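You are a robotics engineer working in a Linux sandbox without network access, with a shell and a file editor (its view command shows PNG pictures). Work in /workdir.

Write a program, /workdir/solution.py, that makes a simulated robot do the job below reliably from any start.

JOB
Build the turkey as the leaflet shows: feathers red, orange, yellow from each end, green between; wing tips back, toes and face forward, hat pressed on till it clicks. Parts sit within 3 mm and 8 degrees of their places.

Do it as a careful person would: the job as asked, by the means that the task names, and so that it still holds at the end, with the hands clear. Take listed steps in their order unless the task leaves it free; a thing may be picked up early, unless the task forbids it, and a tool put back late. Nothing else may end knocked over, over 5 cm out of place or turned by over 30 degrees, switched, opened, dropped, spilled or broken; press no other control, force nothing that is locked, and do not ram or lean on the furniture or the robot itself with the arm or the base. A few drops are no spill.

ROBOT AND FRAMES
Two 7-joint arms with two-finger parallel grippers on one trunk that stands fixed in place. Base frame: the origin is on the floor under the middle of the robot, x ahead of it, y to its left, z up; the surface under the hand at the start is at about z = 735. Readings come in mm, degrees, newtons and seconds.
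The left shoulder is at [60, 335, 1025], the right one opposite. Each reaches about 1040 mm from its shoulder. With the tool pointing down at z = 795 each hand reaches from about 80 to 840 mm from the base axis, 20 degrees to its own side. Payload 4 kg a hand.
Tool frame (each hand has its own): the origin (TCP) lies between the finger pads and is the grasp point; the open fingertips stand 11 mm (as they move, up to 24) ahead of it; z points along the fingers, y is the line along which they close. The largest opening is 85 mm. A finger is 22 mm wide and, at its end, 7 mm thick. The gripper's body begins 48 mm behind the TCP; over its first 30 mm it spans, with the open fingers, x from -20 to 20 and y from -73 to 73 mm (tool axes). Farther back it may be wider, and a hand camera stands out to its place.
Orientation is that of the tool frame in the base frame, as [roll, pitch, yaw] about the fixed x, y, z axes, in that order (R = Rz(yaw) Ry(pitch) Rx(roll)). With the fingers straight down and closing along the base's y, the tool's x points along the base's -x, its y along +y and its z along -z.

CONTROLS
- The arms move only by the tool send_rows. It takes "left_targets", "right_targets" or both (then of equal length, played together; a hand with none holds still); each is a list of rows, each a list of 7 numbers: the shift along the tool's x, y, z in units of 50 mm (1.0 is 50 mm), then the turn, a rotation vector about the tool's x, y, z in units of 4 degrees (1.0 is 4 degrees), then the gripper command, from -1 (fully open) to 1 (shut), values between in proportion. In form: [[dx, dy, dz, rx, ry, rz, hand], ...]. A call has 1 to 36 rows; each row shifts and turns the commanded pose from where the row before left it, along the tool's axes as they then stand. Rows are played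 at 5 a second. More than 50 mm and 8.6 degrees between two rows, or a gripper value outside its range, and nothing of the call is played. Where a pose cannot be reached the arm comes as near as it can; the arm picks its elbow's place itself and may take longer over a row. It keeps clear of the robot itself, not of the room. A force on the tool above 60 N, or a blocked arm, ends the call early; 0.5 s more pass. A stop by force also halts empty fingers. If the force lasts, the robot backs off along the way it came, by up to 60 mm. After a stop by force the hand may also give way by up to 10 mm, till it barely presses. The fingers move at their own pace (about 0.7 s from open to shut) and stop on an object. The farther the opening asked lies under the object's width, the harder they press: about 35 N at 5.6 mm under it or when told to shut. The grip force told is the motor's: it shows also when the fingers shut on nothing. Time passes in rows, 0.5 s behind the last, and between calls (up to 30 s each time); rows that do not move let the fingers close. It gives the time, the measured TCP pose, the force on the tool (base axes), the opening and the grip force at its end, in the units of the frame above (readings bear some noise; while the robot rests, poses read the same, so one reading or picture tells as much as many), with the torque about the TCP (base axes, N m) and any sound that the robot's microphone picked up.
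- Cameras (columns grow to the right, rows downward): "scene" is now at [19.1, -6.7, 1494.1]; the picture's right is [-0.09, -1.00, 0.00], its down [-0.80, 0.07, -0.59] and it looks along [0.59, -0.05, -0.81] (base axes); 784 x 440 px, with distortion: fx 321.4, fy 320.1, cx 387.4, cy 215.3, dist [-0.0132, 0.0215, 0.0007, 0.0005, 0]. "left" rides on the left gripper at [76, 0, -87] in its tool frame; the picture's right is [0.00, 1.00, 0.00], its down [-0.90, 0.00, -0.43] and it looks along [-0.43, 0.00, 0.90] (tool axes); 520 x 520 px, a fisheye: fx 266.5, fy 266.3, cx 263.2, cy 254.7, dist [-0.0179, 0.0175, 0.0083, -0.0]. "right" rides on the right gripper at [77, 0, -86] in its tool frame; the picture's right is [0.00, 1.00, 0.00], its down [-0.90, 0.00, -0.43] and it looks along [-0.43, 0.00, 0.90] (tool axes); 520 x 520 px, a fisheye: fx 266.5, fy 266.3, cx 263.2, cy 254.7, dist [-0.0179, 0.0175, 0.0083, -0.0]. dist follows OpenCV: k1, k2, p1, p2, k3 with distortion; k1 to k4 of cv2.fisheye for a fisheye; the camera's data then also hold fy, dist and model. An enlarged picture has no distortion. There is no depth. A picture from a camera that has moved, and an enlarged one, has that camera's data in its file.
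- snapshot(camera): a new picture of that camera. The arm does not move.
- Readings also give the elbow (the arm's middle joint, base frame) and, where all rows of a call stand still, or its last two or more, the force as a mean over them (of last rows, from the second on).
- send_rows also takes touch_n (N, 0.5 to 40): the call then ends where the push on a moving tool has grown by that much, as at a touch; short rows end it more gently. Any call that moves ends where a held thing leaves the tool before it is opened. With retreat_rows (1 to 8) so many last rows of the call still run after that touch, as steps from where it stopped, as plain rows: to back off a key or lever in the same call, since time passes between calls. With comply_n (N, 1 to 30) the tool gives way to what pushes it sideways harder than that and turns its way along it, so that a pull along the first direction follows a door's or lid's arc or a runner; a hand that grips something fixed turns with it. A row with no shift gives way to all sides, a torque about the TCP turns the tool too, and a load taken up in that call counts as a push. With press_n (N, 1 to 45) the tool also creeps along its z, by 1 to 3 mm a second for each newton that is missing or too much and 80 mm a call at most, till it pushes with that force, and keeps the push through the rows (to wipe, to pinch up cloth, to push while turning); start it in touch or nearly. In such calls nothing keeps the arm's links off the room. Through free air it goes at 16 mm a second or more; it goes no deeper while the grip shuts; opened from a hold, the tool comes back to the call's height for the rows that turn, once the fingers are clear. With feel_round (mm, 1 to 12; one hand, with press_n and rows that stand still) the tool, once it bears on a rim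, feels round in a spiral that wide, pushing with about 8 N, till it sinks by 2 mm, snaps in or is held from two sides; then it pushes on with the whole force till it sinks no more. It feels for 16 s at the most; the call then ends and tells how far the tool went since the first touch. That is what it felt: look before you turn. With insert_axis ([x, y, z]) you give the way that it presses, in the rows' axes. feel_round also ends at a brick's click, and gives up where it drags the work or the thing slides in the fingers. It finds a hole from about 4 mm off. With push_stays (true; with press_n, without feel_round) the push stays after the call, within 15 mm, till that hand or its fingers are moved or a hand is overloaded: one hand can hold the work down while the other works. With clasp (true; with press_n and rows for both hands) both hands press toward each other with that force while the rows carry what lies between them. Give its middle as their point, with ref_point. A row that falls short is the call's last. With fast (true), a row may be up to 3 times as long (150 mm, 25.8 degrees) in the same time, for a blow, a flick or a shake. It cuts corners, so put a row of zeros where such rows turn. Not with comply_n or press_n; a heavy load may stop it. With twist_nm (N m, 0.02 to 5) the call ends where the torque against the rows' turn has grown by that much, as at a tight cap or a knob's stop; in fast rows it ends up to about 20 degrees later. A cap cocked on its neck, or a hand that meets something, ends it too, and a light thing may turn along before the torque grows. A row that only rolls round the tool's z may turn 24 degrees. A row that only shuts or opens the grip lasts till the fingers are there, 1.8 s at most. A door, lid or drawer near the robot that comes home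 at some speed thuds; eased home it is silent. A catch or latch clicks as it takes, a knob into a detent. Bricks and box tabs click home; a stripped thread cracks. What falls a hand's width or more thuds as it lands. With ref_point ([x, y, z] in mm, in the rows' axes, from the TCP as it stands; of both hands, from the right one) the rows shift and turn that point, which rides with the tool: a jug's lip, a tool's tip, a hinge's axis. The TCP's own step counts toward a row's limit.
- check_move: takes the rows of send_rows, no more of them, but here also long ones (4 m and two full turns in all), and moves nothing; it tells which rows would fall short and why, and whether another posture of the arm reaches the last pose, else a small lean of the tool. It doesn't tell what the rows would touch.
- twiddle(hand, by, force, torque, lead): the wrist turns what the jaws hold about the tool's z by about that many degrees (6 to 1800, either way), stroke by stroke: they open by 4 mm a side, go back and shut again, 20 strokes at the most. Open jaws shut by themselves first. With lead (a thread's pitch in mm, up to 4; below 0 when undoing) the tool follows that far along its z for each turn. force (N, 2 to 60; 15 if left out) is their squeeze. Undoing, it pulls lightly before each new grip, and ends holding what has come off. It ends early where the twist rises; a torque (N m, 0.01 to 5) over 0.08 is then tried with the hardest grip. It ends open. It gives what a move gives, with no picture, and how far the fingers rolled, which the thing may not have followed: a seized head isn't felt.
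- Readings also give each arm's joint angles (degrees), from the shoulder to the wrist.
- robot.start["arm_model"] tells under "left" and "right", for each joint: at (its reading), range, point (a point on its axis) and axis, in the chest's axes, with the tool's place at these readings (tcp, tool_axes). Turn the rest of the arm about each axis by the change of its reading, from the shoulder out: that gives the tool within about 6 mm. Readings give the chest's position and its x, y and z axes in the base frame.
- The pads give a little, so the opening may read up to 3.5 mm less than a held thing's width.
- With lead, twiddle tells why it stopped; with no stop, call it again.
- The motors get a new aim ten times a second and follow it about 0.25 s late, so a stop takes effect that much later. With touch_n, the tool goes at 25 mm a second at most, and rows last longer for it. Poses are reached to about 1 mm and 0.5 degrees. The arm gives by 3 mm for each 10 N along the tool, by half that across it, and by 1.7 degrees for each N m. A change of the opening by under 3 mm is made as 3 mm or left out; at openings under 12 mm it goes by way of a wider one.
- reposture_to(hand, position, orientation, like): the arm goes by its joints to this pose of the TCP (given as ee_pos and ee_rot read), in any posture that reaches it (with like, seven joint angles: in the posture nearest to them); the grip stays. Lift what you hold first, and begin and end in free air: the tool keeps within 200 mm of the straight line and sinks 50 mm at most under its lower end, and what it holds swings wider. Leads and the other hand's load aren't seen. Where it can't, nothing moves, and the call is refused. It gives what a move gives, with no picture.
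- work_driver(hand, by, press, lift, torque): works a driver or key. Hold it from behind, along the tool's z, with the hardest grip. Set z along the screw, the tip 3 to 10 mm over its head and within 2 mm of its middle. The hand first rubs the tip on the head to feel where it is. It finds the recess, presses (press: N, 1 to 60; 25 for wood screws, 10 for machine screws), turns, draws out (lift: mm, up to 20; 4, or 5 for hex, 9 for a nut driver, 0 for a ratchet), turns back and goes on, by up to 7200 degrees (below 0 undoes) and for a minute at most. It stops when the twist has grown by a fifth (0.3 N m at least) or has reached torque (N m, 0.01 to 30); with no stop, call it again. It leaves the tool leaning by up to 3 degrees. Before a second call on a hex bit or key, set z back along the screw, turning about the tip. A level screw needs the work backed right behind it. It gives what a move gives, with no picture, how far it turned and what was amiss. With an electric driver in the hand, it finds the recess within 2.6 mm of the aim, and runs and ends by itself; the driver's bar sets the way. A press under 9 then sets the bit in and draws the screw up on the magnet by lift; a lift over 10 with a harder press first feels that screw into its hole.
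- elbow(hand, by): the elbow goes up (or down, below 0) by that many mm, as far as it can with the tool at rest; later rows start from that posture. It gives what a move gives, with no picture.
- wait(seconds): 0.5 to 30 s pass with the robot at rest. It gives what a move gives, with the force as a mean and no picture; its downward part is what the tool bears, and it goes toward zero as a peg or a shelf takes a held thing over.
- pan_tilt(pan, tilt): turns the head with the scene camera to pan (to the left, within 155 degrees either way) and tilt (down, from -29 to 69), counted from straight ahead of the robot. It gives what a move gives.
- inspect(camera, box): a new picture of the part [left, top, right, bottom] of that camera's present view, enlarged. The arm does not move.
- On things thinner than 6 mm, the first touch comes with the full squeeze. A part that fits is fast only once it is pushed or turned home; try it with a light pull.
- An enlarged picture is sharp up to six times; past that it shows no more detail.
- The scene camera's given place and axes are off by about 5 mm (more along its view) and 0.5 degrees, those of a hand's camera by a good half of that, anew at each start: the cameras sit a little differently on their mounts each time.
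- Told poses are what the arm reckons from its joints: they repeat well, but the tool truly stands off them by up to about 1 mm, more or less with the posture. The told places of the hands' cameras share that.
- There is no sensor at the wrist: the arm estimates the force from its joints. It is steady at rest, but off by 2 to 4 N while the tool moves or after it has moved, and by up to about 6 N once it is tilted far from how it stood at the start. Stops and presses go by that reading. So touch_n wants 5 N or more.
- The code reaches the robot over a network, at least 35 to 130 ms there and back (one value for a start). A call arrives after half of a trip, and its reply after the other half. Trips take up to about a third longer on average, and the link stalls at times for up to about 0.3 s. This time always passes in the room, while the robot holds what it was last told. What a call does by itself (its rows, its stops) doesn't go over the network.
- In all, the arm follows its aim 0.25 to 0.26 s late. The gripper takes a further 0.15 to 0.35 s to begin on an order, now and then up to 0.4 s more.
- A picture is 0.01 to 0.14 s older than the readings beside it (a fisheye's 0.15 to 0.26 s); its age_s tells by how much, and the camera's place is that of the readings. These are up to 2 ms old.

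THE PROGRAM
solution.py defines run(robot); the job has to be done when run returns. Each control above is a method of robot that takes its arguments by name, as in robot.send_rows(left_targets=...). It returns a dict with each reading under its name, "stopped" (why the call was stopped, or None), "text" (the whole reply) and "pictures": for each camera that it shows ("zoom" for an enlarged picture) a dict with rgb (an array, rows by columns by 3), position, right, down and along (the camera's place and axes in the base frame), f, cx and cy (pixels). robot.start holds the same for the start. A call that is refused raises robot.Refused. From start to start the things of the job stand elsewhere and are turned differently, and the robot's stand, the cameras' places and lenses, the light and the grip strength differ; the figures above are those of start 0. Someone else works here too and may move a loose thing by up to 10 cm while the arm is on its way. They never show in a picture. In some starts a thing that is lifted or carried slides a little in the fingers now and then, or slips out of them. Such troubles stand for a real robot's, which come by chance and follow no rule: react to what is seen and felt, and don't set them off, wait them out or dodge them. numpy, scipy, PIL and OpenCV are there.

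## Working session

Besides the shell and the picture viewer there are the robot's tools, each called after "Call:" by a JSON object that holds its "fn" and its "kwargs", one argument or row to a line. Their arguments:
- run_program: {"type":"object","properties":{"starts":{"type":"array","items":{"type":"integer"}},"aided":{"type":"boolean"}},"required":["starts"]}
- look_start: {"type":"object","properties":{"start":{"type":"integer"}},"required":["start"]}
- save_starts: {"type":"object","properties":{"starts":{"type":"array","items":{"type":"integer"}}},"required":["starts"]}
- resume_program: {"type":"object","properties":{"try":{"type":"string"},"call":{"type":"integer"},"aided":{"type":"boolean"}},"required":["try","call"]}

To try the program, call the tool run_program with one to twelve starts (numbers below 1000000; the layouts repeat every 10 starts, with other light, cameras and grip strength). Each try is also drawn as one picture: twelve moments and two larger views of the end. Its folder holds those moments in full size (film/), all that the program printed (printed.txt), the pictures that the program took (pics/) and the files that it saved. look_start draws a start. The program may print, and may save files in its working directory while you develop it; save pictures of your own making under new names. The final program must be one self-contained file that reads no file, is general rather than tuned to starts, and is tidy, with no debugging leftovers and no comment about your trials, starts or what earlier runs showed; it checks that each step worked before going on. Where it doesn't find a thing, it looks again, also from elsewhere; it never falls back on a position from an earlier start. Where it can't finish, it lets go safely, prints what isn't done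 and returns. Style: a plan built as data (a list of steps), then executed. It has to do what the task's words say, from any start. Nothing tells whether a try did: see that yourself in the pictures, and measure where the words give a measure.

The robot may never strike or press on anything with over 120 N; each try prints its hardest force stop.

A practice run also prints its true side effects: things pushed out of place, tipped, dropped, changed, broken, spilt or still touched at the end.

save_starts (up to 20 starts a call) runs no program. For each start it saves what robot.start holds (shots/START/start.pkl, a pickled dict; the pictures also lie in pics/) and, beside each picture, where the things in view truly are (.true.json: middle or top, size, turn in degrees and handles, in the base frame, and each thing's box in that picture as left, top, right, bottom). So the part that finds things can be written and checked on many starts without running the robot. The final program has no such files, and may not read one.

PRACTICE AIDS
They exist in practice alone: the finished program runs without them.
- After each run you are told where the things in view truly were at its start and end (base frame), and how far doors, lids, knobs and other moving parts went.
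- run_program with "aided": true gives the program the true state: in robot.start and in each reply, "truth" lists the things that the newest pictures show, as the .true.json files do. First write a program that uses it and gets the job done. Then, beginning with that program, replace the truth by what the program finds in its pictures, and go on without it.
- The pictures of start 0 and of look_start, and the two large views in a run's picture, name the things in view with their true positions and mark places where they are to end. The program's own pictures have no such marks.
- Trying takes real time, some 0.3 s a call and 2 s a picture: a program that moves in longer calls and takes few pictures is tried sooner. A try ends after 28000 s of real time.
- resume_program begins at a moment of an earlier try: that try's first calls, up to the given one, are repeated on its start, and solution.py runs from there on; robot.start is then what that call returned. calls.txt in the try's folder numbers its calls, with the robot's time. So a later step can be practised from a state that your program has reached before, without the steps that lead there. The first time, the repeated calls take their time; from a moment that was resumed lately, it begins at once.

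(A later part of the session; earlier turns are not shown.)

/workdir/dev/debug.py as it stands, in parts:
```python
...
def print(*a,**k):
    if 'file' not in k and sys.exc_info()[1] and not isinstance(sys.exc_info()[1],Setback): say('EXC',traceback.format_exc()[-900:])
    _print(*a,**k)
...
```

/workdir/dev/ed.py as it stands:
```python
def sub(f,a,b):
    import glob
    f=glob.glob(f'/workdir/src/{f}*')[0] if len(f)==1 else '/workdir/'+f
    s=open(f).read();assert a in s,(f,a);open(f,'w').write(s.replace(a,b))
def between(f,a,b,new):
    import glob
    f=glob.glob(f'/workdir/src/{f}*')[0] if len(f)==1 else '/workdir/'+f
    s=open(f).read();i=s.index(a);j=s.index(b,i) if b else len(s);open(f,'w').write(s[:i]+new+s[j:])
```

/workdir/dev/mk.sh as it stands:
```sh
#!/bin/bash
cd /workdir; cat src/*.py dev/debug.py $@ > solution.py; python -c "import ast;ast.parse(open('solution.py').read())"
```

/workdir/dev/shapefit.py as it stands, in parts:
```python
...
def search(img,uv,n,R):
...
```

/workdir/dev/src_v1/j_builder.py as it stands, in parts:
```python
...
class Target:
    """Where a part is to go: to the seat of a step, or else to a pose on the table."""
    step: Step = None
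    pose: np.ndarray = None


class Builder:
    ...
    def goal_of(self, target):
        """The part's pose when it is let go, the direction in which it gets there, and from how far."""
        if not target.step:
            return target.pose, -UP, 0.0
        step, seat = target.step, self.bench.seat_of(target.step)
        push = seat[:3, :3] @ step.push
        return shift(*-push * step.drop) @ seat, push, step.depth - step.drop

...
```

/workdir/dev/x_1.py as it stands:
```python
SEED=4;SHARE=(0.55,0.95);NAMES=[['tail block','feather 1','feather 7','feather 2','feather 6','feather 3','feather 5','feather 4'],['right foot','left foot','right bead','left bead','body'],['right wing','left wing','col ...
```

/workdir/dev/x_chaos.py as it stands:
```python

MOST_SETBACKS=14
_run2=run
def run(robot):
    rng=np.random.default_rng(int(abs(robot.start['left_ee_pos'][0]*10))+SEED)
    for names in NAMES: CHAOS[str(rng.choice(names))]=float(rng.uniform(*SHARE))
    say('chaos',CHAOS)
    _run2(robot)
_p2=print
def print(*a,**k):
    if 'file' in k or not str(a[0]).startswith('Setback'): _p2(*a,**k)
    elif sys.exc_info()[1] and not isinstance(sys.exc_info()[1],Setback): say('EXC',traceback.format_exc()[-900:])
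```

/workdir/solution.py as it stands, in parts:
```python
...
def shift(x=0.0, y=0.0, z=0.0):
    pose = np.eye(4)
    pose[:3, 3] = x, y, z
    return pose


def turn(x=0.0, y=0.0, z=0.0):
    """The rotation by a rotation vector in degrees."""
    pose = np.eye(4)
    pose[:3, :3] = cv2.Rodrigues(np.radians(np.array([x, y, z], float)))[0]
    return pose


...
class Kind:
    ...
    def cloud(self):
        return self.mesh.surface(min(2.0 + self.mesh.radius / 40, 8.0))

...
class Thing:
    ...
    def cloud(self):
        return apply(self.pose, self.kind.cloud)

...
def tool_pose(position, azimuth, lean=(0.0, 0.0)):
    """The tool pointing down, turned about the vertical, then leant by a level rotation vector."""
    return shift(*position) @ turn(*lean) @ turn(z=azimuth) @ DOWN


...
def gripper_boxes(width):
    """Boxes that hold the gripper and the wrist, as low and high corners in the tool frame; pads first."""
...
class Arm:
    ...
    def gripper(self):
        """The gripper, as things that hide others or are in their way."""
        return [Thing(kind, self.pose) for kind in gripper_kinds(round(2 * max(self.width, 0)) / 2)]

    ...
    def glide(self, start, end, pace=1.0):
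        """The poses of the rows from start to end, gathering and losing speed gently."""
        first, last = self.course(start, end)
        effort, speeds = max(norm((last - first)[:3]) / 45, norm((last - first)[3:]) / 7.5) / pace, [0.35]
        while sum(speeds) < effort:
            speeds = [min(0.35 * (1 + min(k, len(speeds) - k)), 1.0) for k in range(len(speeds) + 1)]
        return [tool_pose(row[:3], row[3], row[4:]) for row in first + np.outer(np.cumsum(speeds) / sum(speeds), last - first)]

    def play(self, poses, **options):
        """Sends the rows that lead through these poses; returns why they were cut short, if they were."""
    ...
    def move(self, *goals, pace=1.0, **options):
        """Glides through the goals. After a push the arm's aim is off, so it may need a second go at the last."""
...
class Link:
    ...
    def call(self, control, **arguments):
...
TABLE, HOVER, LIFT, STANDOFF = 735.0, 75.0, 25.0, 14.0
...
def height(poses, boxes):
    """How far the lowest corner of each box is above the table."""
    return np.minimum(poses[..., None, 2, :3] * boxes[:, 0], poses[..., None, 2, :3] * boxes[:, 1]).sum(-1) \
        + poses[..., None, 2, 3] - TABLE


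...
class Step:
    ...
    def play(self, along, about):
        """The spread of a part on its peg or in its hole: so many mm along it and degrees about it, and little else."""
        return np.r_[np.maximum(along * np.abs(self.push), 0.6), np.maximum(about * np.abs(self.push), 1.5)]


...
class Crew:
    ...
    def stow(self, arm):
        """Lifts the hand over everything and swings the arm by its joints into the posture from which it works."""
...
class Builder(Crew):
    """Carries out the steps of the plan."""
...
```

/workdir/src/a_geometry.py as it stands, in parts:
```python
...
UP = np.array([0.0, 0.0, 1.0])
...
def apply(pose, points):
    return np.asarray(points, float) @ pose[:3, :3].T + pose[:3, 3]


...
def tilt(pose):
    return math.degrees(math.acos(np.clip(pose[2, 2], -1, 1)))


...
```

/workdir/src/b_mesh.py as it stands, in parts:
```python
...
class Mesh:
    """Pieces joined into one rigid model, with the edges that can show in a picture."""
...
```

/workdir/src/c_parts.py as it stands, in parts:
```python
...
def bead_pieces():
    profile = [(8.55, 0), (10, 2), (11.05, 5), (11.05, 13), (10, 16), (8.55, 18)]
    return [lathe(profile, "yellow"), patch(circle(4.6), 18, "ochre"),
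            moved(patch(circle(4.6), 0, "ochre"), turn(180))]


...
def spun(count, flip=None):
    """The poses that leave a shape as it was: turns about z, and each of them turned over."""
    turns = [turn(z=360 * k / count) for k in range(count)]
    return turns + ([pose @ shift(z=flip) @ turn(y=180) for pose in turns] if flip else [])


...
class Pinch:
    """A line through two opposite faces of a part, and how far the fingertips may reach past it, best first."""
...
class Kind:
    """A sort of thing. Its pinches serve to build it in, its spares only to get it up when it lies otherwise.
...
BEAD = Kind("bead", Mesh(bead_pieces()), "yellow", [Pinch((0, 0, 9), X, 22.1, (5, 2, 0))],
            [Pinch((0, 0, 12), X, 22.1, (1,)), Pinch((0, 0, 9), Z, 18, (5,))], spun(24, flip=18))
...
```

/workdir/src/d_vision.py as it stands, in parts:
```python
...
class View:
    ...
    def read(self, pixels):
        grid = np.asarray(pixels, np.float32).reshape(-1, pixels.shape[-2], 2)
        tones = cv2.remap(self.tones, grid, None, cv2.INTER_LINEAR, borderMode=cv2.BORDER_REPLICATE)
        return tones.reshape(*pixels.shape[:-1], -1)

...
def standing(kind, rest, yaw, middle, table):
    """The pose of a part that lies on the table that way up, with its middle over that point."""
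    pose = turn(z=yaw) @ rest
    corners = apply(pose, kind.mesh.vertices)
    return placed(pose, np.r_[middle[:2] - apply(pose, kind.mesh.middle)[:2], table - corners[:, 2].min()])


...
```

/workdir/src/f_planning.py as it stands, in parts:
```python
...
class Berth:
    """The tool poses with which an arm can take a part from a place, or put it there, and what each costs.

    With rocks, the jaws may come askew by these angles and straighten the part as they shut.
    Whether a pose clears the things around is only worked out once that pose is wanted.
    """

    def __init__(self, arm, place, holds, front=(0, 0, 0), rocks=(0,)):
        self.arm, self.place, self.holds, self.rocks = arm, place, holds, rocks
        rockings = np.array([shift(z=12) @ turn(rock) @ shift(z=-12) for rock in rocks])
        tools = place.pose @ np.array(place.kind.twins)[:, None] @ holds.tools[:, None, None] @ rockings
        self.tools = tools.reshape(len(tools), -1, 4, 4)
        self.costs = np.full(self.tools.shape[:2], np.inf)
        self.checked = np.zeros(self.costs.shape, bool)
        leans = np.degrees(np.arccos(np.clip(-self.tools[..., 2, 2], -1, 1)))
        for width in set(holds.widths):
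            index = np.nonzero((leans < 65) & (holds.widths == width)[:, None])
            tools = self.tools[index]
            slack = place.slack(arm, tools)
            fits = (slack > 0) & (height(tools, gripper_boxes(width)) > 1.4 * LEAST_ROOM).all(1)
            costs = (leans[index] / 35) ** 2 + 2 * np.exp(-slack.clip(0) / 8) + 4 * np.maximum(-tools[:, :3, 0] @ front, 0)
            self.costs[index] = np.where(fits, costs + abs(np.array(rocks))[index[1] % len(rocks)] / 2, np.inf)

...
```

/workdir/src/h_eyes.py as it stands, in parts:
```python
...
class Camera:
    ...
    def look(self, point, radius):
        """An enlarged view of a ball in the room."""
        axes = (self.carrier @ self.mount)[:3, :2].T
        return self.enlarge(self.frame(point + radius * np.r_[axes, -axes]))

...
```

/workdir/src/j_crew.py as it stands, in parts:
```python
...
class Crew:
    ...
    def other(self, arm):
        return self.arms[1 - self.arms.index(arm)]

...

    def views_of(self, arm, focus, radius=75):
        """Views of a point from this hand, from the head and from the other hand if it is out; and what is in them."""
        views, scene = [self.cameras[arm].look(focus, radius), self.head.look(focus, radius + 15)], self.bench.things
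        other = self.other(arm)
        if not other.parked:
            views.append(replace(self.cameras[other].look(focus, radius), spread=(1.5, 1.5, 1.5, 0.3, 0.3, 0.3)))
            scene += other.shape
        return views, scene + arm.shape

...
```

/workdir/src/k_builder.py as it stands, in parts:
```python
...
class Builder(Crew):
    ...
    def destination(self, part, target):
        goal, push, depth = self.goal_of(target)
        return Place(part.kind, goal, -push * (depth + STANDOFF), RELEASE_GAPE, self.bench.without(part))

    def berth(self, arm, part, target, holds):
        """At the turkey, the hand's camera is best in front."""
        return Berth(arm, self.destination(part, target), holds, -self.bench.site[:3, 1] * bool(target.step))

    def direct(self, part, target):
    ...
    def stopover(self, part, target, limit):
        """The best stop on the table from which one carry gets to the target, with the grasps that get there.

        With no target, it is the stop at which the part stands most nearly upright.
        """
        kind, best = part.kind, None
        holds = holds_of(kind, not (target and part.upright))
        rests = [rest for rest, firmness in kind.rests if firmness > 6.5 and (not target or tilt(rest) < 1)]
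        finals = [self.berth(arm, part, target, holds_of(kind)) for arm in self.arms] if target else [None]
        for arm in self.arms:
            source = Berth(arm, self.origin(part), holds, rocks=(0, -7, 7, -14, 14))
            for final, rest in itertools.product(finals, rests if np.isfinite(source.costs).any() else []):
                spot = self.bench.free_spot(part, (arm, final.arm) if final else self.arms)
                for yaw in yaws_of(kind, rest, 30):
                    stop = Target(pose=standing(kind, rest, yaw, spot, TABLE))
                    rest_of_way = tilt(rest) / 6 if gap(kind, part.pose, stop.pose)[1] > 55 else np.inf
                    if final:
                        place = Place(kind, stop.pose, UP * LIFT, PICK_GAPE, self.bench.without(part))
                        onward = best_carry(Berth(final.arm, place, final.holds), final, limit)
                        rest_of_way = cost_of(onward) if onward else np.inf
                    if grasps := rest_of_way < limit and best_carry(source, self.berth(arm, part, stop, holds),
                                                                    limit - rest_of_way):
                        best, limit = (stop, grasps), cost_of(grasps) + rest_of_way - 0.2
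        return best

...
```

```bash
cd /workdir && sed -n 17,218p src/c_parts.py
```

```text
def log_pieces():
    peg = lathe([(4, LOG_TOP), (4, 64.8), (2.8, 66)], "wood", 16)
    return [prism(circle(84, n=36), 0, LOG_TOP, "bark"), patch(circle(80.4, n=60), LOG_TOP, "disc"),
            patch(rectangle(56.8, 24.8, y=SLOT_Y), LOG_TOP + 0.02, "hole"),
            moved(peg, shift(-PEG_X, PEG_Y)), moved(peg, shift(PEG_X, PEG_Y))]


def block_pieces():
    arc = [(FAN_RADIUS * math.sin(a), FAN_CENTRE + FAN_RADIUS * math.cos(a))
           for a in np.radians(np.linspace(88, 0, 17))]
    mouth = patch(rectangle(12.5, 6.5), FAN_RADIUS, "hole")
    return [slab(mirrored([(27, 0), (28, 1), (28, 14), (50, 33.5)] + arc), 24, "brown"),
            *(moved(mouth, socket(index)) for index in range(7))]


def feather_pieces(colour):
    half = [(5.2, 0), (6, 1), (6, 20), (10.5, 38.5), (13, 54), (13.9, 66), (12.4, 77), (8, 88), (0, 96)]
    return [slab(mirrored(half), 6, colour)]


def rack_pieces():
    return [prism(rectangle(175, 91), 0, RACK_TOP, "wood")]


def full_rack_pieces():
    feather, = feather_pieces("orange")
    return rack_pieces() + [moved(feather, shift(x, y, RACK_FLOOR)) for x, y in RACK_SLOTS]


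def foot_pieces():
    half = [(0, -35.4), (0.8, -35), (5, -25.1), (13.2, -30.3), (13.9, -29.5), (11, -8), (11, 5), (6, 11)]
    return [prism(mirrored(half), 0, 10, "orange"), patch(circle(4.6), 10, "rust"),
            moved(patch(circle(4.6), 0, "rust"), turn(180))]


def bead_pieces():
    profile = [(8.55, 0), (10, 2), (11.05, 5), (11.05, 13), (10, 16), (8.55, 18)]
    return [lathe(profile, "yellow"), patch(circle(4.6), 18, "ochre"),
            moved(patch(circle(4.6), 0, "ochre"), turn(180))]


def body_pieces():
    side_peg = square_peg(8, 8, 29, 44, 1.2, "wood")
    belly = [(18.2 * x, 26.6 + 20.4 * z) for x, z in circle(1, n=32)]
    return [slab(mirrored([(25.5, 0), (29, 7), (29, 41.5), (24.9, 50.2), (16.8, 56)]), 36, "brown"),
            square_peg(12, 12, 56, 78, 1.2, "wood"), painted(belly, 18.1, "cream"),
            *(moved(side_peg, shift(z=30) @ turn(y=angle)) for angle in (-90, 90))]


def wing_pieces():
    outline = [(-8, 0), (24, 0), (38, 8.7), (38.6, 10), (30.5, 13), (34.9, 19), (35, 20.1), (24, 22),
               (25.6, 26.8), (25.7, 28.1), (4, 33), (-9, 31), (-15, 23), (-15, 10)]
    hole = painted(rectangle(8.9, 8.9, y=18), 6, "shade")
    return [moved(piece, turn(z=90)) for piece in (slab(outline, 12, "cream"), hole, moved(hole, turn(z=180)))]


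def collar_pieces():
    scallop = [(16 + 6.2 * math.cos(a), 6.2 * math.sin(a)) for a in np.radians([-57, -28.5, 0, 28.5])]
    outline = np.concatenate([apply(turn(z=30 * k), level(scallop, 0))[:, :2] for k in range(12)])
    return [prism(outline, 0, 8, "white"), patch(rectangle(13, 13), 8, "shade"),
            moved(patch(rectangle(13, 13), 0, "shade"), turn(180))]


def head_pieces():
    half = [(13, 0), (13, 21.1), (16, 24.7), (18.6, 30), (19, 36.4), (18, 41.4), (15.1, 46.9), (10.3, 51)]
    beak = loft([level(circle(5, y=31, n=4), 13), level(circle(1, y=31, n=4), 23.7)], "yellow")
    eyes = [painted(circle(radius, x, 40.25, 16), depth, colour) for x in (-7.5, 7.5)
            for radius, depth, colour in ((4.77, 13.5, "white"), (2.4, 13.8, "black"))]
    return [slab(mirrored(half), 26, "tan"), lathe([(3, 51), (3, 58.8), (1.8, 60)], "wood", 16),
            moved(beak, turn(90)), *eyes]


def hat_pieces():
    return [lathe([(20, 0), (20, 3.5)], "black"), lathe([(13, 3.5), (13, 10)], "orange"),
            lathe([(12.95, 10), (11.5, 28)], "black")]


def leaflet_pieces():
    width, height = LEAFLET_SIZE
    return [moved(box((-width / 2, 0, 0), (width / 2, 2, height), "white"), turn(-LEAFLET_LEAN))]


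def spun(count, flip=None):
    """The poses that leave a shape as it was: turns about z, and each of them turned over."""
    turns = [turn(z=360 * k / count) for k in range(count)]
    return turns + ([pose @ shift(z=flip) @ turn(y=180) for pose in turns] if flip else [])


@dataclass
class Pinch:
    """A line through two opposite faces of a part, and how far the fingertips may reach past it, best first."""
    centre: tuple
    axis: tuple
    width: float
    bites: tuple
    cost: float = 0.0
    angles: tuple = tuple(range(0, 360, 5))
    offsets: tuple = (0, -7, 7)


@dataclass(eq=False)
class Kind:
    """A sort of thing. Its pinches serve to build it in, its spares only to get it up when it lies otherwise.

    Twins are the turns that leave it as it was; lookalikes are turns about z that leave only its outline as it was.
    """
    name: str
    mesh: Mesh
    colour: str
    pinches: list = field(default_factory=list)
    spares: list = field(default_factory=list)
    twins: list = field(default_factory=lambda: spun(1))
    has_face: bool = False
    lookalikes: tuple = ()

    def cloud(self):
        return self.mesh.surface(min(2.0 + self.mesh.radius / 40, 8.0))

    def rests(self):
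        """The ways in which it can lie on a table, each with the tilt that would topple it; upright first."""
        centre, found, rests = self.cloud.mean(0), [], []
        for plane in np.unique(ConvexHull(self.mesh.vertices).equations.round(4), axis=0):
            pose = np.eye(4)
            pose[:3, :3] = Rotation.align_vectors([-UP], [plane[:3]])[0].as_matrix()
            foot = apply(pose, self.mesh.vertices[self.mesh.vertices @ plane[:3] + plane[3] > -0.1] - centre)
            margin = cv2.pointPolygonTest(cv2.convexHull(foot[:, :2].astype(np.float32)), (0, 0), True)
            found.append((pose, math.degrees(math.atan2(margin, -foot[0, 2]))))
        for pose, firmness in sorted(found, key=lambda rest: (tilt(rest[0]) > 1, -rest[1])):
            if firmness > 0 and all((other @ twin)[2] @ pose[2] < 0.95 for other, _ in rests for twin in self.twins):
                rests.append((pose, firmness))
        return rests

    def nearest(self, pose, like):
        """Of the poses that look the same as this one, the one that is turned most like another."""
        poses = pose @ np.array(self.twins)
        return poses[(poses[:, :3, :3] * like[:3, :3]).sum((1, 2)).argmax()]


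X, Y, Z = np.eye(3)
LOG = Kind("log slice", Mesh(log_pieces()), "disc", [Pinch((0, PEG_Y, 50), X, 42, (24,))])
BLOCK = Kind("tail block", Mesh(block_pieces()), "brown", [Pinch((0, 0, 84), Y, 24, (18,))],
             [Pinch((0, 0, 7), X, 56, (10, 6)), Pinch((0, 0, 3), X, 56, (7, 3, 0)),
              Pinch((0, 0, 24), Y, 24, (16,)), Pinch((32, 0, 52), Y, 24, (16,))],
             spun(2))
FEATHERS = {colour: Kind(f"{colour} feather", Mesh(feather_pieces(colour)), colour,
                         [Pinch((0, 0, 68), Y, 6, (14, 8)), Pinch((0, 0, 76), Y, 6, (12, 7), 0.7)],
                         [Pinch((0, 0, 8), X, 12, (1.5, 0)), Pinch((0, 0, 64), X, 27.8, (1.5, 0), 1),
                          Pinch((0, 0, 12), Y, 6, (6,)), Pinch((0, 0, 42), Y, 6, (8,))], spun(2))
            for colour in ("red", "orange", "yellow", "green")}
FOOT = Kind("foot", Mesh(foot_pieces()), "orange",
            [Pinch((0, 2, 5), X, 22, (2.5, 1)), Pinch((0, -12.2, 5), Y, 46.4, (2.5, 1), 2)],
            [Pinch((0, -22, 5), Z, 10, (6,)), Pinch((0, -27, 5), X, 27.8, (2.5, 1))], spun(1, flip=10))
BEAD = Kind("bead", Mesh(bead_pieces()), "yellow", [Pinch((0, 0, 9), X, 22.1, (5, 2, 0))],
            [Pinch((0, 0, 12), X, 22.1, (1,)), Pinch((0, 0, 9), Z, 18, (5,))], spun(24, flip=18))
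BODY = Kind("body", Mesh(body_pieces()), "brown",
            [Pinch((0, 0, 67), X, 12, (9, 5)), Pinch((0, 0, 67), Y, 12, (9, 5), 0.5),
             Pinch((0, 0, 40), Y, 36, (14,))],
            [Pinch((0, 0, 13), X, 58, (10, 5)), Pinch((0, 0, 20), Y, 36, (14,))], has_face=True)
WING = Kind("wing", Mesh(wing_pieces()), "cream",
            [Pinch((0, 8, 18), X, 12, (10,)),
             *(Pinch((0, y, z), X, 12, (0,), cost, (angle,), (0,))
               for y, z, angle, cost in ((36.7, 15.2, 11, 2), (37.5, 16, 13, 3)))],
            [Pinch((0, 11.8, 13), Y, 53.6, (4, 1, -2)), Pinch((0, 4, 16.5), Z, 33, (4, 2))])
COLLAR = Kind("collar", Mesh(collar_pieces()), "white",
              [Pinch((0, 0, 4), apply(turn(z=angle), X), 43.3, (2, 1)) for angle in (15, 45, 75)],
              [Pinch((16, 0, 4), Z, 8, (4,)), Pinch((11, 11, 4), Z, 8, (4,))], spun(4, flip=8), lookalikes=(30, 60))
HEAD = Kind("head", Mesh(head_pieces()), "tan", [Pinch((0, 0, 34), X, 38, (10, 6))],
            [Pinch((0, 0, 10), X, 26, (8, 4)), Pinch((0, 0, 13), Y, 26, (8, 4))], has_face=True)
HAT = Kind("hat", Mesh(hat_pieces()), "black", [Pinch((0, 0, 8), X, 26, (3, 1))],
           [Pinch((0, 0, 2), X, 40, (6, 3)), Pinch((0, 0, 17), X, 25.5, (4, 0))], spun(24))
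RACK = Kind("rack", Mesh(rack_pieces()), "wood")
FULL_RACK = Kind("rack", Mesh(full_rack_pieces()), "wood")
LEAFLET = Kind("leaflet", Mesh(leaflet_pieces()), "white")


@dataclass(eq=False)
class Thing:
    kind: Kind
    pose: np.ndarray

    @property
    def middle(self):
        return apply(self.pose, self.kind.mesh.middle)

    @property
    def cloud(self):
        return apply(self.pose, self.kind.cloud)

    @property
    def upright(self):
        return min(tilt(self.pose @ twin) for twin in self.kind.twins) < 3


def joined(things):
    """The things as one, with the pose of the first."""
    first = things[0]
    pieces = [moved(piece, inverse(first.pose) @ thing.pose) for thing in things for piece in thing.kind.mesh.pieces]
    return Thing(Kind(first.kind.name, Mesh(pieces), first.kind.colour), first.pose)
```

```bash
cd /workdir && python dev/see.py 029_start23 "21,22,23" 6 0.55; python - <<'EOF'
import re,glob,numpy as np,collections
D=collections.defaultdict(list)
for f in glob.glob('/workdir/runs/02[2-9]_*/log.txt'):
    L=open(f).read().split('\n')
    for i,l in enumerate(L[2:-1],2):
        if l.startswith('  take') and L[i+1].startswith('  measure') and L[i-1].startswith('  locate'):
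            k=re.search(r'locate v\d+ (.*?) \(',L[i-1]).group(1).split()[-1]
            D[k].append([float(x) for x in re.search(r'part \[(.*?)\]',L[i+1]).group(1).split()])
np.set_printoptions(precision=1,suppress=True)
for k,v in D.items():
    v=np.array(v);print(k,len(v),np.median(v,0),np.percentile(v[:,2],[5,95]),np.percentile(v[:,0],[5,95]))
EOF
```

```text
head 28 [ 0.5  0.  -0.2  0.1  0.1  0.2] [-2.7  1.6] [-1.2  1.5]
bead 66 [-0.1 -0.1  0.9  0.   0.3  0. ] [-0.9  2.1] [-1.6  1.4]
slice 31 [ 0.2 -0.1  0.2  0.  -0.2  0.1] [-0.7  1.1] [-0.6  1.6]
block 28 [ 0.2 -0.1  0.1  0.  -0.1  0.3] [-0.7  3. ] [-0.9  1. ]
feather 207 [ 0.  -0.1  0.1  0.   0.   0.1] [-1.2  3.7] [-1.9  1.8]
foot 67 [ 0.2  0.   0.6 -0.1 -1.   0.2] [-0.6  2.1] [-1.3  1.4]
body 34 [ 0.3  0.  -0.1  0.   0.3  0.1] [-3.6  5.4] [-2.   2.8]
wing 65 [ 0.5  0.  -0.1  0.  -0.2  0. ] [-2.5  2.5] [-1.5  4.5]
collar 28 [ 0.8 -0.1 -0.5  0.  -0.2  0.2] [-1.   2.5] [-1.8  1.5]
hat 21 [0.5 0.  0.5 0.  0.5 0. ] [-0.4  1. ] [-0.9  1.5]
```

View /workdir/dev/m.png

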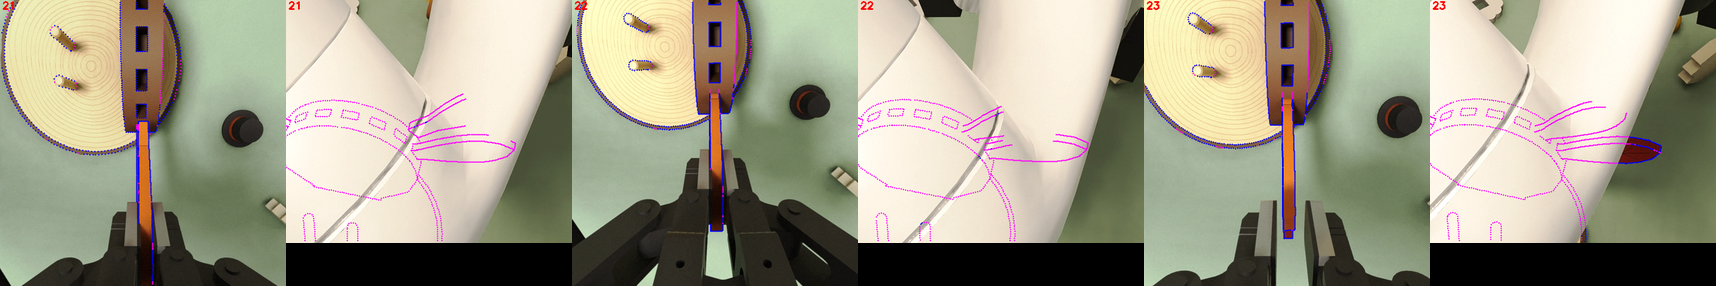

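```bash
cd /workdir && cat > dev/x_probe.py <<'EOF'

def run(robot):
    B=Builder(robot);a=B.arms[1]
    for arm in B.arms: B.stow(arm)
    a.opening=22
    for lean in (0,25,45):
        t=tool_pose((520,-560,800),0)@turn(y=-lean)
        if t[2,0]<-0.01: t=tool_pose((520,-560,800),0)@turn(y=lean)
        a.move(shift(z=100)@t,t)
        a.play(a.glide(t,shift(z=-50)@t,0.03),touch_n=8)
        B.link.call('wait',seconds=1)
        print(lean,a.width,a.force,'box height',height(a.pose,gripper_boxes(22)).min().round(1),'mesh',(a.gripper[0].cloud[:,2].min()-TABLE).round(1))
        a.move(t)
EOF
cat src/*.py dev/x_probe.py > solution.py
```

```text
(no output)
```

Call:
{"fn": "run_program", "kwargs": {
  "starts": [0],
  "aided": true
}}

```text
start 0: the program ran to its end; ended at 58 s after 17 calls; force stops 0; side effects: none; picture: runs/030_start0/film.png
truly, at the start (base frame, mm): log slice middle [613.0, -93.0, 768.0], turned -92.0 degrees; tail block middle [709.0, 172.0, 789.0], turned -75.0 degrees; tail feather middle [567.0, 117.0, 788.0], turned -109.0 degrees; tail feather middle [613.0, 77.0, 788.0], turned -109.0 degrees; tail feather middle [552.0, 75.0, 788.0], turned -109.0 degrees; tail feather middle [598.0, 36.0, 788.0], turned -109.0 degrees; tail feather middle [641.0, 161.0, 788.0], turned -109.0 degrees; tail feather middle [581.0, 158.0, 788.0], turned -109.0 degrees; tail feather middle [627.0, 119.0, 788.0], turned -109.0 degrees; turkey foot middle [670.0, -230.0, 740.0], turned 65.0 degrees; leg bead middle [904.0, -368.0, 744.0], turned 94.0 degrees; turkey wing middle [526.0, -227.0, 751.0], turned 126.0 degrees; turkey foot middle [707.0, -429.0, 740.0], turned -26.0 degrees; leg bead middle [466.0, -225.0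, 744.0], turned -2.0 degrees; turkey wing middle [635.0, -283.0, 751.0], turned -18.0 degrees; turkey body middle [433.0, -39.0, 774.0], turned 108.0 degrees
truly, at the end (base frame, mm): log slice middle [613.0, -93.0, 768.0], turned -92.0 degrees; tail block middle [709.0, 172.0, 789.0], turned -75.0 degrees; tail feather middle [567.0, 117.0, 788.0], turned -109.0 degrees; tail feather middle [613.0, 77.0, 788.0], turned -109.0 degrees; tail feather middle [552.0, 75.0, 788.0], turned -109.0 degrees; tail feather middle [598.0, 36.0, 788.0], turned -109.0 degrees; tail feather middle [641.0, 161.0, 788.0], turned -109.0 degrees; tail feather middle [581.0, 158.0, 788.0], turned -109.0 degrees; tail feather middle [627.0, 119.0, 788.0], turned -109.0 degrees; turkey foot middle [670.0, -230.0, 740.0], turned 65.0 degrees; leg bead middle [904.0, -368.0, 744.0], turned 94.0 degrees; turkey wing middle [526.0, -227.0, 751.0], turned 126.0 degrees; turkey foot middle [707.0, -429.0, 740.0], turned -26.0 degrees; leg bead middle [466.0, -225.0, 744.0], turned -2.0 degrees; turkey wing middle [635.0, -283.0, 751.0], turned -18.0 degrees; turkey body middle [433.0, -39.0, 774.0], turned 108.0 degrees
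0 22.0 [ 0.5 -1.3  2.3] box height 0.0 mesh 0.0
25 22.0 [-1.3  0.3  1.1] box height -0.3 mesh 1.5
45 22.0 [-1.3  1.2  1.9] box height -0.0 mesh 2.3
```

```bash
cd /workdir && cat > /tmp/e.py <<'EOF'
from ed import *
sub('c','''[Pinch((0, 0, 9), X, 22.1, (5, 2, 0))],
            [Pinch((0, 0, 12), X, 22.1, (1,)), Pinch((0, 0, 9), Z, 18, (5,))], spun(24, flip=18))''',
'''[Pinch((0, 0, 9), X, 22.1, (5, 3.5), offsets=(0, -3, 3, -6, 6))],
            [Pinch((0, 0, 9), X, 22.1, (1.7, 1.2), 1, offsets=(0, -1.4, 1.4)), Pinch((0, 0, 9), Z, 18, (5,))],
            spun(24, flip=18))''')
sub('f','''    With rocks, the jaws may come askew by these angles and straighten the part as they shut.
''','''    The hand's camera is best on the side toward front.
    With rocks, the jaws may come askew by these angles and straighten the part as they shut.
''')
sub('f','front=(0, 0, 0), rocks','front=UP, rocks')
sub('k','''        """At the turkey, the hand's camera is best in front."""
        return Berth(arm, self.destination(part, target), holds, -self.bench.site[:3, 1] * bool(target.step))
''','''        return Berth(arm, self.destination(part, target), holds, -self.bench.site[:3, 1] * bool(target.step))
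''')
between('j','    def views_of(','        other = self.other(arm)','''    def views_of(self, arm, focus, radius=75):
        """Views of a point, and the things in them: from this hand, the head once it is tied, the other hand if out."""
        views, scene = [self.cameras[arm].look(focus, radius)], self.bench.things
        if self.bench.built:
            views.append(self.head.look(focus, radius + 15))
''')
EOF
PYTHONPATH=dev python /tmp/e.py && (timeout 560 python dev/t_lay.py "[0,1,2,3,4,5,6,7,8,9]" > /tmp/lay_a.txt 2>&1 & timeout 560 python dev/t_drop.py 2000 40 "left bead" "right bead" > /tmp/lay_b.txt 2>&1; wait; cat /tmp/lay_a.txt /tmp/lay_b.txt)
```

```text
0 [390.  30.] clear body:r0 loce:r0 tack:l1 fe 1:r3 fe 7:l2 fe 2:l1 fe 6:l1 fe 3:l1 fe 5:l1 fe 4:l0 riot:r0 leot:r1 riad:r1 lead:r4>l1 body:r1 ring:r3 leng:r3 coar:r0 head:r5 haat:r1 51s
1 [430. -90.] clear bead:r0 clear wing:r0 loce:l0 tack:l8 fe 1:l5>l1 fe 7:l2 fe 2:l2 fe 6:l1 fe 3:l1 fe 5:l1 fe 4:l1 riot:r0 leot:r1 riad:r0 lead:r1 body:r1 ring:r3 leng:r1>l3 coar:l0 head:r2 haat:r1 57s
2 [ 470. -110.] clear foot:r1 clear bead:r0 loce:r1 tack:l1 fe 1:r5 fe 7:l2 fe 2:r2 fe 6:l1 fe 3:l2 fe 5:l1 fe 4:l1 riot:r1 leot:r1 riad:r1 lead:r5>l1 body:r1 ring:r3 leng:r5 coar:r0 head:r12>r0 haat:r2 48s
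3 [410. -50.] clear wing:r0 loce:l0 tack:l1 fe 1:r7 fe 7:l3 fe 2:l2 fe 6:l1 fe 3:l1 fe 5:l1 fe 4:l0 riot:r1 leot:r7 riad:r0 lead:r7 body:r2 ring:r3 leng:r3 coar:r0 head:r0 haat:r1 44s
4 [ 450. -110.] clear wing:r0 loce:r0 tack:l2 fe 1:r3 fe 7:r3 fe 2:r2 fe 6:l2 fe 3:r1 fe 5:l1 fe 4:l1 riot:r1 leot:r1 riad:r0 lead:r1 body:r1 ring:l3 leng:r3 coar:l0 head:r1 haat:r2 38s
5 [470.  50.] clear body:l0 loce:r1 tack:l5 fe 1:r3 fe 7:l4 fe 2:r2 fe 6:l1 fe 3:l1 fe 5:l1 fe 4:l2 riot:r1 leot:r2 riad:r3 lead:r2 body:l1 ring:r3 leng:r5>r3 coar:r1 head:r0 haat:r1 36s
6 [ 410. -110.] clear body:l1 clear bead:r1 clear coll:r0 loce:l0 tack:l1 fe 1:l5 fe 7:l2 fe 2:l2 fe 6:l1 fe 3:l1 fe 5:l1 fe 4:l1 riot:r1 leot:r1 riad:r1 lead:r1 body:l1 ring:r3 leng:l3 coar:r0 head:r10 haat:r1 41s
7 [ 450. -110.] clear head:r0 clear bead:l0 loce:r1 tack:l8 fe 1:r4 fe 7:l2 fe 2:r2 fe 6:l1 fe 3:l2 fe 5:l1 fe 4:l1 riot:r0 leot:r2 riad:r0 lead:r2 body:r1 ring:r3 leng:r4>l3 coar:r4 head:r1 haat:r1 40s
8 [ 510. -110.] clear body:r0 clear bead:r0 clear coll:r0 loce:r1 tack:l9 fe 1:r3 fe 7:l3 fe 2:r3 fe 6:l2 fe 3:r2 fe 5:l1 fe 4:l2 riot:r0 leot:r7>r1 riad:r0 lead:r4>l1 body:r1 ring:l10>r3 leng:r3 coar:r0 head:r0 haat:r1 51s
9 [390. -30.] clear body:r0 loce:l0 tack:l1 fe 1:l6 fe 7:l2 fe 2:l2 fe 6:l1 fe 3:l1 fe 5:l1 fe 4:l0 riot:l6 leot:r1 riad:r0 lead:r2 body:l1 ring:r3 leng:r3 coar:r2 head:r0 haat:l1 39s
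empty [0.33 1.5 ] [1.57 4.  ] load [0.85 3.99] [2.05 7.  ]
2000 L2 left bead (516,-324,735 h38) r1/w22 5s
2001 L0 left bead (407,-190,752 h151 t126) l5/w22 14s
2002 L8 left bead (466,60,746 h6 t90) l15/w22>t0 l1/w22 18s
2003 L7 right bead (794,-274,735 h6) r2/w22 4s
2004 L7 right bead (763,-223,735 h-106) r1/w22 3s
2005 L3 right bead (858,-110,735 h-100) r6/w22 5s
2006 L1 left bead (441,45,746 h163 t90) r0/w22>t90 r0/w22>t90 r0/w22>t90 r0/w22>t90 r0/w22>t90 r0/w22>t90 r0/w22>t90 LOOP 336s
2007 L3 left bead (663,-221,735 h-119) r1/w22 6s
2008 L6 left bead (526,-321,735 h-42) r1/w22 6s
2009 L9 left bead (565,-220,735 h166) r1/w22 6s
2010 L7 left bead (526,101,735 h69) l1/w22 4s
2011 L7 right bead (744,-225,735 h132) r1/w22 3s
2012 L8 right bead (915,-499,735 h51) r7/w22 3s
2013 L4 right bead (577,-217,735 h168) r0/w22 6s
2014 L3 right bead (508,3,735 h-78) r3/w22 39s
2015 L7 left bead (403,34,746 h-82 t90) l0/w22>t90 l14/w22>t0 l1/w22 59s
2016 L2 right bead (902,-112,735 h124) r7/w22 4s
2017 L4 left bead (616,-437,735 h-115) r1/w22 4s
2018 L3 left bead (587,-313,735 h-103) r1/w22 5s
2019 L3 right bead (818,-149,735 h-43) r3/w22 5s
2020 L0 left bead (386,-87,746 h-121 t90) r14/w22>t0 l1/w22 13s
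2021 L7 right bead (744,-348,735 h-25) r1/w22 3s
```

```bash
cd /workdir && grep -n -A4 "^def lathe\|^def circle" src/b_mesh.py && cat > /tmp/e.py <<'EOF'
from ed import *
between('c','BEAD = Kind(','BODY = Kind(','''BEAD = Kind("bead", Mesh(bead_pieces()), "yellow",
            [Pinch((0, 0, 9), apply(turn(z=7.5), X), 22.1, (5, 3), 0, range(0, 91, 5), (0, -3, 3, -6, 6))],
            [Pinch((0, 0, 9), Z, 18, (5,), 0, (0, 5, 10))], spun(24, flip=18))
''')
sub('k','''    """Where a part is to go: to the seat of a step, or else to a pose on the table."""
    step: Step = None
    pose: np.ndarray = None
''','''    """Where a part is to go: to the seat of a step, or else to a pose on the table, where it is let go drop mm early."""
    step: Step = None
    pose: np.ndarray = None
    drop: float = 0.0
''')
sub('k','            return target.pose, -UP, 0.0','            return shift(z=target.drop) @ target.pose, -UP, 0.0')
sub('k','''        rests = [rest for rest, firmness in kind.rests if firmness > 6.5 and (not target or tilt(rest) < 1)]
''','''        rests = [(rest, 3.0 * (firmness > 30 and not part.upright)) for rest, firmness in kind.rests
                 if firmness > 6.5 and (not target or tilt(rest) < 1)]
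''')
sub('k','for final, rest in itertools.product(finals','for final, (rest, drop) in itertools.product(finals')
sub('k','stop = Target(pose=standing(kind, rest, yaw, spot, TABLE))','stop = Target(pose=standing(kind, rest, yaw, spot, TABLE), drop=drop)')
EOF
PYTHONPATH=dev python /tmp/e.py && python - <<'EOF'
exec(open('/workdir/dev/lib.py').read())
print([(round(tilt(r)),round(f)) for r,f in BEAD.rests])
for r,f in BEAD.rests: print(min(abs((r@t)[2,:3]@BEAD.pinches[0].axis) for t in BEAD.twins))
EOF
(timeout 400 python dev/t_drop.py 2000 40 "left bead" "right bead" > /tmp/lay_a.txt 2>&1 & timeout 400 python dev/t_drop.py 2040 40 "left bead" "right bead" > /tmp/lay_b.txt 2>&1; wait; cat /tmp/lay_a.txt /tmp/lay_b.txt | wc -l;  cat /tmp/lay_a.txt /tmp/lay_b.txt | grep -E " t[0-9]|drag|FAIL|LOOP|BL|rror")
```

```text
62:def circle(radius, x=0.0, y=0.0, n=24):
63-    return [(x + radius * math.cos(a), y + radius * math.sin(a)) for a in np.arange(n) * 2 * math.pi / n]
64-
65-
66-def rectangle(width, depth, x=0.0, y=0.0):
--
75:def lathe(profile, colour, n=24):
76-    return loft([level(circle(radius, n=n), z) for radius, z in profile], colour)
77-
78-
79-def slab(outline, thickness, colour):
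[(0, 43), (90, 8), (126, 1)]
3.652602152724669e-05
2.0113521037003783e-05
6.51753312892575e-06
80
2001 L0 left bead (407,-190,752 h151 t126) l5/w22 5s
2002 L8 left bead (466,60,746 h6 t90) l8/w22>t0 l1/w22 8s
2006 L1 left bead (441,45,746 h163 t90) r0/w22>t90 l8/w22>t0 l1/w22 24s
2015 L7 left bead (403,34,746 h-82 t90) l7/w22>t0 r1/w22 6s
2020 L0 left bead (386,-87,746 h-121 t90) r5/w22>t0 r1/w22 7s
2022 L7 left bead (317,-126,752 h-23 t126) l4/w22 6s
2031 L6 right bead (587,-181,752 h-114 t126) r5/w22 3s
2035 L3 left bead (472,-151,746 h176 t90) r7/w22>t0 l1/w22 10s
2036 L1 left bead (287,101,746 h3 t90) l7/w22>t0 l1/w22 6s
2046 L2 left bead (467,-240,746 h150 t90) r8/w22>t0 r1/w22 8s
2054 L6 right bead (718,-169,746 h47 t90) r7/w22>t0 r0/w22 5s
2055 L1 right bead (595,-233,752 h167 t126) r2/w22 2s
2061 L2 right bead (492,-7,746 h172 t90) l5/w22>t0 r0/w22 7s
2075 L5 right bead (838,-373,746 h-142 t90) r5/w22>t0 r0/w22 5s
2078 L6 right bead (701,-142,746 h177 t90) r5/w22>t0 l0/w22 5s
2079 L0 right bead (892,-361,746 h175 t90) r6/w22>t90 r7/w22>t0 r0/w22 15s
```

```bash
cd /workdir && echo "SEED=5;SHARE=(0.3,0.95);NAMES=[['right bead'],['left bead'],['right foot','left foot','collar'],['right wing','left wing','head','hat','hat']]" > dev/x_1.py && dev/mk.sh dev/x_chaos.py dev/x_1.py
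```

```text
(no output)
```

Call:
{"fn": "run_program", "kwargs": {
  "starts": [26,29,30,31]
}}

```text
start 26: the program ran to its end; ended at 1604 s after 684 calls; force stops 0; side effects: none; picture: runs/031_start26/film.png
truly, at the start (base frame, mm): log slice middle [605.0, -3.0, 768.0], turned -89.0 degrees; tail block middle [710.0, 287.0, 789.0], turned -72.0 degrees; tail feather middle [525.0, 206.0, 788.0], turned -108.0 degrees; tail feather middle [571.0, 168.0, 788.0], turned -108.0 degrees; tail feather middle [511.0, 164.0, 788.0], turned -108.0 degrees; tail feather middle [557.0, 126.0, 788.0], turned -108.0 degrees; tail feather middle [598.0, 251.0, 788.0], turned -108.0 degrees; tail feather middle [538.0, 248.0, 788.0], turned -108.0 degrees; tail feather middle [585.0, 209.0, 788.0], turned -108.0 degrees; turkey foot middle [593.0, -143.0, 740.0], turned -25.0 degrees; leg bead middle [364.0, -98.0, 744.0], turned -54.0 degrees; turkey wing middle [508.0, -134.0, 751.0], turned 155.0 degrees; turkey foot middle [471.0, -462.0, 740.0], turned -169.0 degrees; leg bead middle [650.0, -159.0, 744.0], turned 167.0 degrees; turkey wing middle [577.0, -348.0, 751.0], turned -112.0 degrees; turkey body middle [343.0, -206.0, 774.0], turned -44.0 degrees
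truly, at the end (base frame, mm): log slice middle [394.0, -118.0, 768.0], turned -125.0 degrees; tail block middle [431.0, -144.0, 799.0], turned -124.0 degrees; tail feather middle [385.0, -211.0, 831.0], turned -124.0 degrees; tail feather middle [396.0, -196.0, 859.0], turned -124.0 degrees; tail feather middle [412.0, -173.0, 878.0], turned 56.0 degrees; tail feather middle [432.0, -144.0, 885.0], turned 55.0 degrees; tail feather middle [451.0, -115.0, 878.0], turned -124.0 degrees; tail feather middle [466.0, -92.0, 859.0], turned -125.0 degrees; tail feather middle [477.0, -77.0, 831.0], turned -125.0 degrees; turkey foot middle [379.0, -85.0, 762.0], turned -128.0 degrees; leg bead middle [389.0, -94.0, 776.0], turned -50.0 degrees; turkey wing middle [369.0, -143.0, 812.0], turned -35.0 degrees; turkey foot middle [358.0, -114.0, 762.0], turned -124.0 degrees; leg bead middle [370.0, -121.0, 776.0], turned -166.0 degrees; turkey wing middle [409.0, -85.0, 812.0], turned -35.0 degrees; turkey body middle [379.0, -107.0, 824.0], turned -125.0 degrees
The turkey is built.

start 29: the program ran to its end; ended at 1165 s after 494 calls; force stops 0; side effects: none; picture: runs/031_start29/film.png
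truly, at the start (base frame, mm): log slice middle [582.0, 61.0, 768.0], turned -87.0 degrees; tail block middle [727.0, 314.0, 789.0], turned -45.0 degrees; tail feather middle [536.0, 297.0, 788.0], turned -73.0 degrees; tail feather middle [596.0, 293.0, 788.0], turned -73.0 degrees; tail feather middle [549.0, 255.0, 788.0], turned -73.0 degrees; tail feather middle [609.0, 251.0, 788.0], turned -73.0 degrees; tail feather middle [569.0, 376.0, 788.0], turned -73.0 degrees; tail feather middle [522.0, 339.0, 788.0], turned -73.0 degrees; tail feather middle [582.0, 334.0, 788.0], turned -73.0 degrees; turkey foot middle [750.0, 60.0, 740.0], turned -151.0 degrees; leg bead middle [584.0, -233.0, 744.0], turned -170.0 degrees; turkey wing middle [637.0, -193.0, 751.0], turned -86.0 degrees; turkey foot middle [730.0, -198.0, 740.0], turned 141.0 degrees; leg bead middle [776.0, -275.0, 744.0], turned 112.0 degrees; turkey wing middle [601.0, -307.0, 751.0], turned -148.0 degrees; turkey body middle [521.0, -104.0, 774.0], turned 8.0 degrees
truly, at the end (base frame, mm): log slice middle [390.0, -32.0, 768.0], turned -109.0 degrees; tail block middle [433.0, -48.0, 799.0], turned -109.0 degrees; tail feather middle [406.0, -125.0, 831.0], turned -109.0 degrees; tail feather middle [412.0, -107.0, 859.0], turned -109.0 degrees; tail feather middle [421.0, -81.0, 878.0], turned -109.0 degrees; tail feather middle [433.0, -47.0, 885.0], turned 71.0 degrees; tail feather middle [445.0, -14.0, 878.0], turned -109.0 degrees; tail feather middle [454.0, 12.0, 859.0], turned -109.0 degrees; tail feather middle [460.0, 29.0, 831.0], turned 71.0 degrees; turkey foot middle [366.0, -6.0, 762.0], turned -109.0 degrees; leg bead middle [378.0, -10.0, 776.0], turned -14.0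 degrees; turkey wing middle [396.0, 3.0, 812.0], turned -20.0 degrees; turkey foot middle [355.0, -38.0, 762.0], turned -108.0 degrees; leg bead middle [367.0, -42.0, 776.0], turned 89.0 degrees; turkey wing middle [372.0, -63.0, 812.0], turned -20.0 degrees; turkey body middle [373.0, -26.0, 824.0], turned -110.0 degrees
The turkey is built.

start 30: the program ran to its end; ended at 1746 s after 657 calls; force stops 0; side effects: turkey leg1 on the floor; picture: runs/031_start30/film.png
truly, at the start (base frame, mm): log slice middle [613.0, -93.0, 768.0], turned -92.0 degrees; tail block middle [709.0, 172.0, 789.0], turned -75.0 degrees; tail feather middle [567.0, 117.0, 788.0], turned -109.0 degrees; tail feather middle [612.0, 78.0, 788.0], turned -109.0 degrees; tail feather middle [552.0, 75.0, 788.0], turned -109.0 degrees; tail feather middle [598.0, 36.0, 788.0], turned -109.0 degrees; tail feather middle [641.0, 161.0, 788.0], turned -109.0 degrees; tail feather middle [581.0, 158.0, 788.0], turned -109.0 degrees; tail feather middle [627.0, 119.0, 788.0], turned -109.0 degrees; turkey foot middle [670.0, -230.0, 740.0], turned 65.0 degrees; leg bead middle [904.0, -368.0, 744.0], turned 94.0 degrees; turkey wing middle [526.0, -227.0, 751.0], turned 126.0 degrees; turkey foot middle [707.0, -429.0, 740.0], turned -26.0 degrees; leg bead middle [466.0, -225.0, 744.0], turned -2.0 degrees; turkey wing middle [635.0, -283.0, 751.0], turned -18.0 degrees; turkey body middle [433.0, -39.0, 774.0], turned 108.0 degrees
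truly, at the end (base frame, mm): log slice middle [389.0, 28.0, 768.0], turned -101.0 degrees; tail block middle [434.0, 19.0, 799.0], turned -100.0 degrees; tail feather middle [420.0, -61.0, 831.0], turned 80.0 degrees; tail feather middle [422.0, -43.0, 859.0], turned -100.0 degrees; tail feather middle [428.0, -15.0, 878.0], turned 80.0 degrees; tail feather middle [434.0, 19.0, 885.0], turned -101.0 degrees; tail feather middle [441.0, 54.0, 878.0], turned -100.0 degrees; tail feather middle [445.0, 81.0, 859.0], turned -100.0 degrees; tail feather middle [450.0, 99.0, 831.0], turned 80.0 degrees; turkey foot middle [362.0, 51.0, 762.0], turned -101.0 degrees; leg bead middle [369.0, 15.0, 776.0], turned -118.0 degrees; turkey wing middle [526.0, -227.0, 751.0], turned 126.0 degrees; turkey foot middle [355.0, 17.0, 762.0], turned -100.0 degrees; leg bead middle [565.0, -15.0, 10.0], turned 88.0 degrees; turkey wing middle [635.0, -283.0, 751.0], turned -18.0 degrees; turkey body middle [425.0, -502.0, 774.0], turned 108.0 degrees
Stopped: the right bead is nowhere to be seen.
Not done: right bead, body, right wing, left wing, collar, head, hat.

start 31: the program ran to its end; ended at 1436 s after 574 calls; force stops 0; side effects: none; picture: runs/031_start31/film.png
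truly, at the start (base frame, mm): log slice middle [632.0, 39.0, 768.0], turned -80.0 degrees; tail block middle [797.0, 352.0, 789.0], turned -90.0 degrees; tail feather middle [479.0, 272.0, 788.0], turned -119.0 degrees; tail feather middle [517.0, 225.0, 788.0], turned -119.0 degrees; tail feather middle [458.0, 233.0, 788.0], turned -119.0 degrees; tail feather middle [496.0, 187.0, 788.0], turned -119.0 degrees; tail feather middle [560.0, 303.0, 788.0], turned -119.0 degrees; tail feather middle [500.0, 310.0, 788.0], turned -119.0 degrees; tail feather middle [538.0, 264.0, 788.0], turned -119.0 degrees; turkey foot middle [574.0, -118.0, 740.0], turned -126.0 degrees; leg bead middle [501.0, -34.0, 744.0], turned -157.0 degrees; turkey wing middle [721.0, -130.0, 751.0], turned 151.0 degrees; turkey foot middle [584.0, -236.0, 740.0], turned -150.0 degrees; leg bead middle [608.0, -351.0, 744.0], turned -167.0 degrees; turkey wing middle [502.0, -182.0, 751.0], turned 126.0 degrees; turkey body middle [470.0, 85.0, 774.0], turned 22.0 degrees
truly, at the end (base frame, mm): log slice middle [391.0, -91.0, 768.0], turned -117.0 degrees; tail block middle [432.0, -112.0, 799.0], turned 63.0 degrees; tail feather middle [394.0, -185.0, 831.0], turned -117.0 degrees; tail feather middle [403.0, -168.0, 859.0], turned -117.0 degrees; tail feather middle [416.0, -143.0, 878.0], turned -117.0 degrees; tail feather middle [432.0, -112.0, 885.0], turned -117.0 degrees; tail feather middle [448.0, -81.0, 878.0], turned 63.0 degrees; tail feather middle [461.0, -56.0, 859.0], turned 63.0 degrees; tail feather middle [470.0, -40.0, 831.0], turned 63.0 degrees; turkey foot middle [372.0, -61.0, 762.0], turned -116.0 degrees; leg bead middle [384.0, -67.0, 776.0], turned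 -178.0 degrees; turkey wing middle [402.0, -56.0, 812.0], turned -27.0 degrees; turkey foot middle [356.0, -92.0, 762.0], turned -115.0 degrees; leg bead middle [368.0, -98.0, 776.0], turned -72.0 degrees; turkey wing middle [371.0, -119.0, 812.0], turned -27.0 degrees; turkey body middle [376.0, -82.0, 824.0], turned -117.0 degrees
The turkey is built.
```

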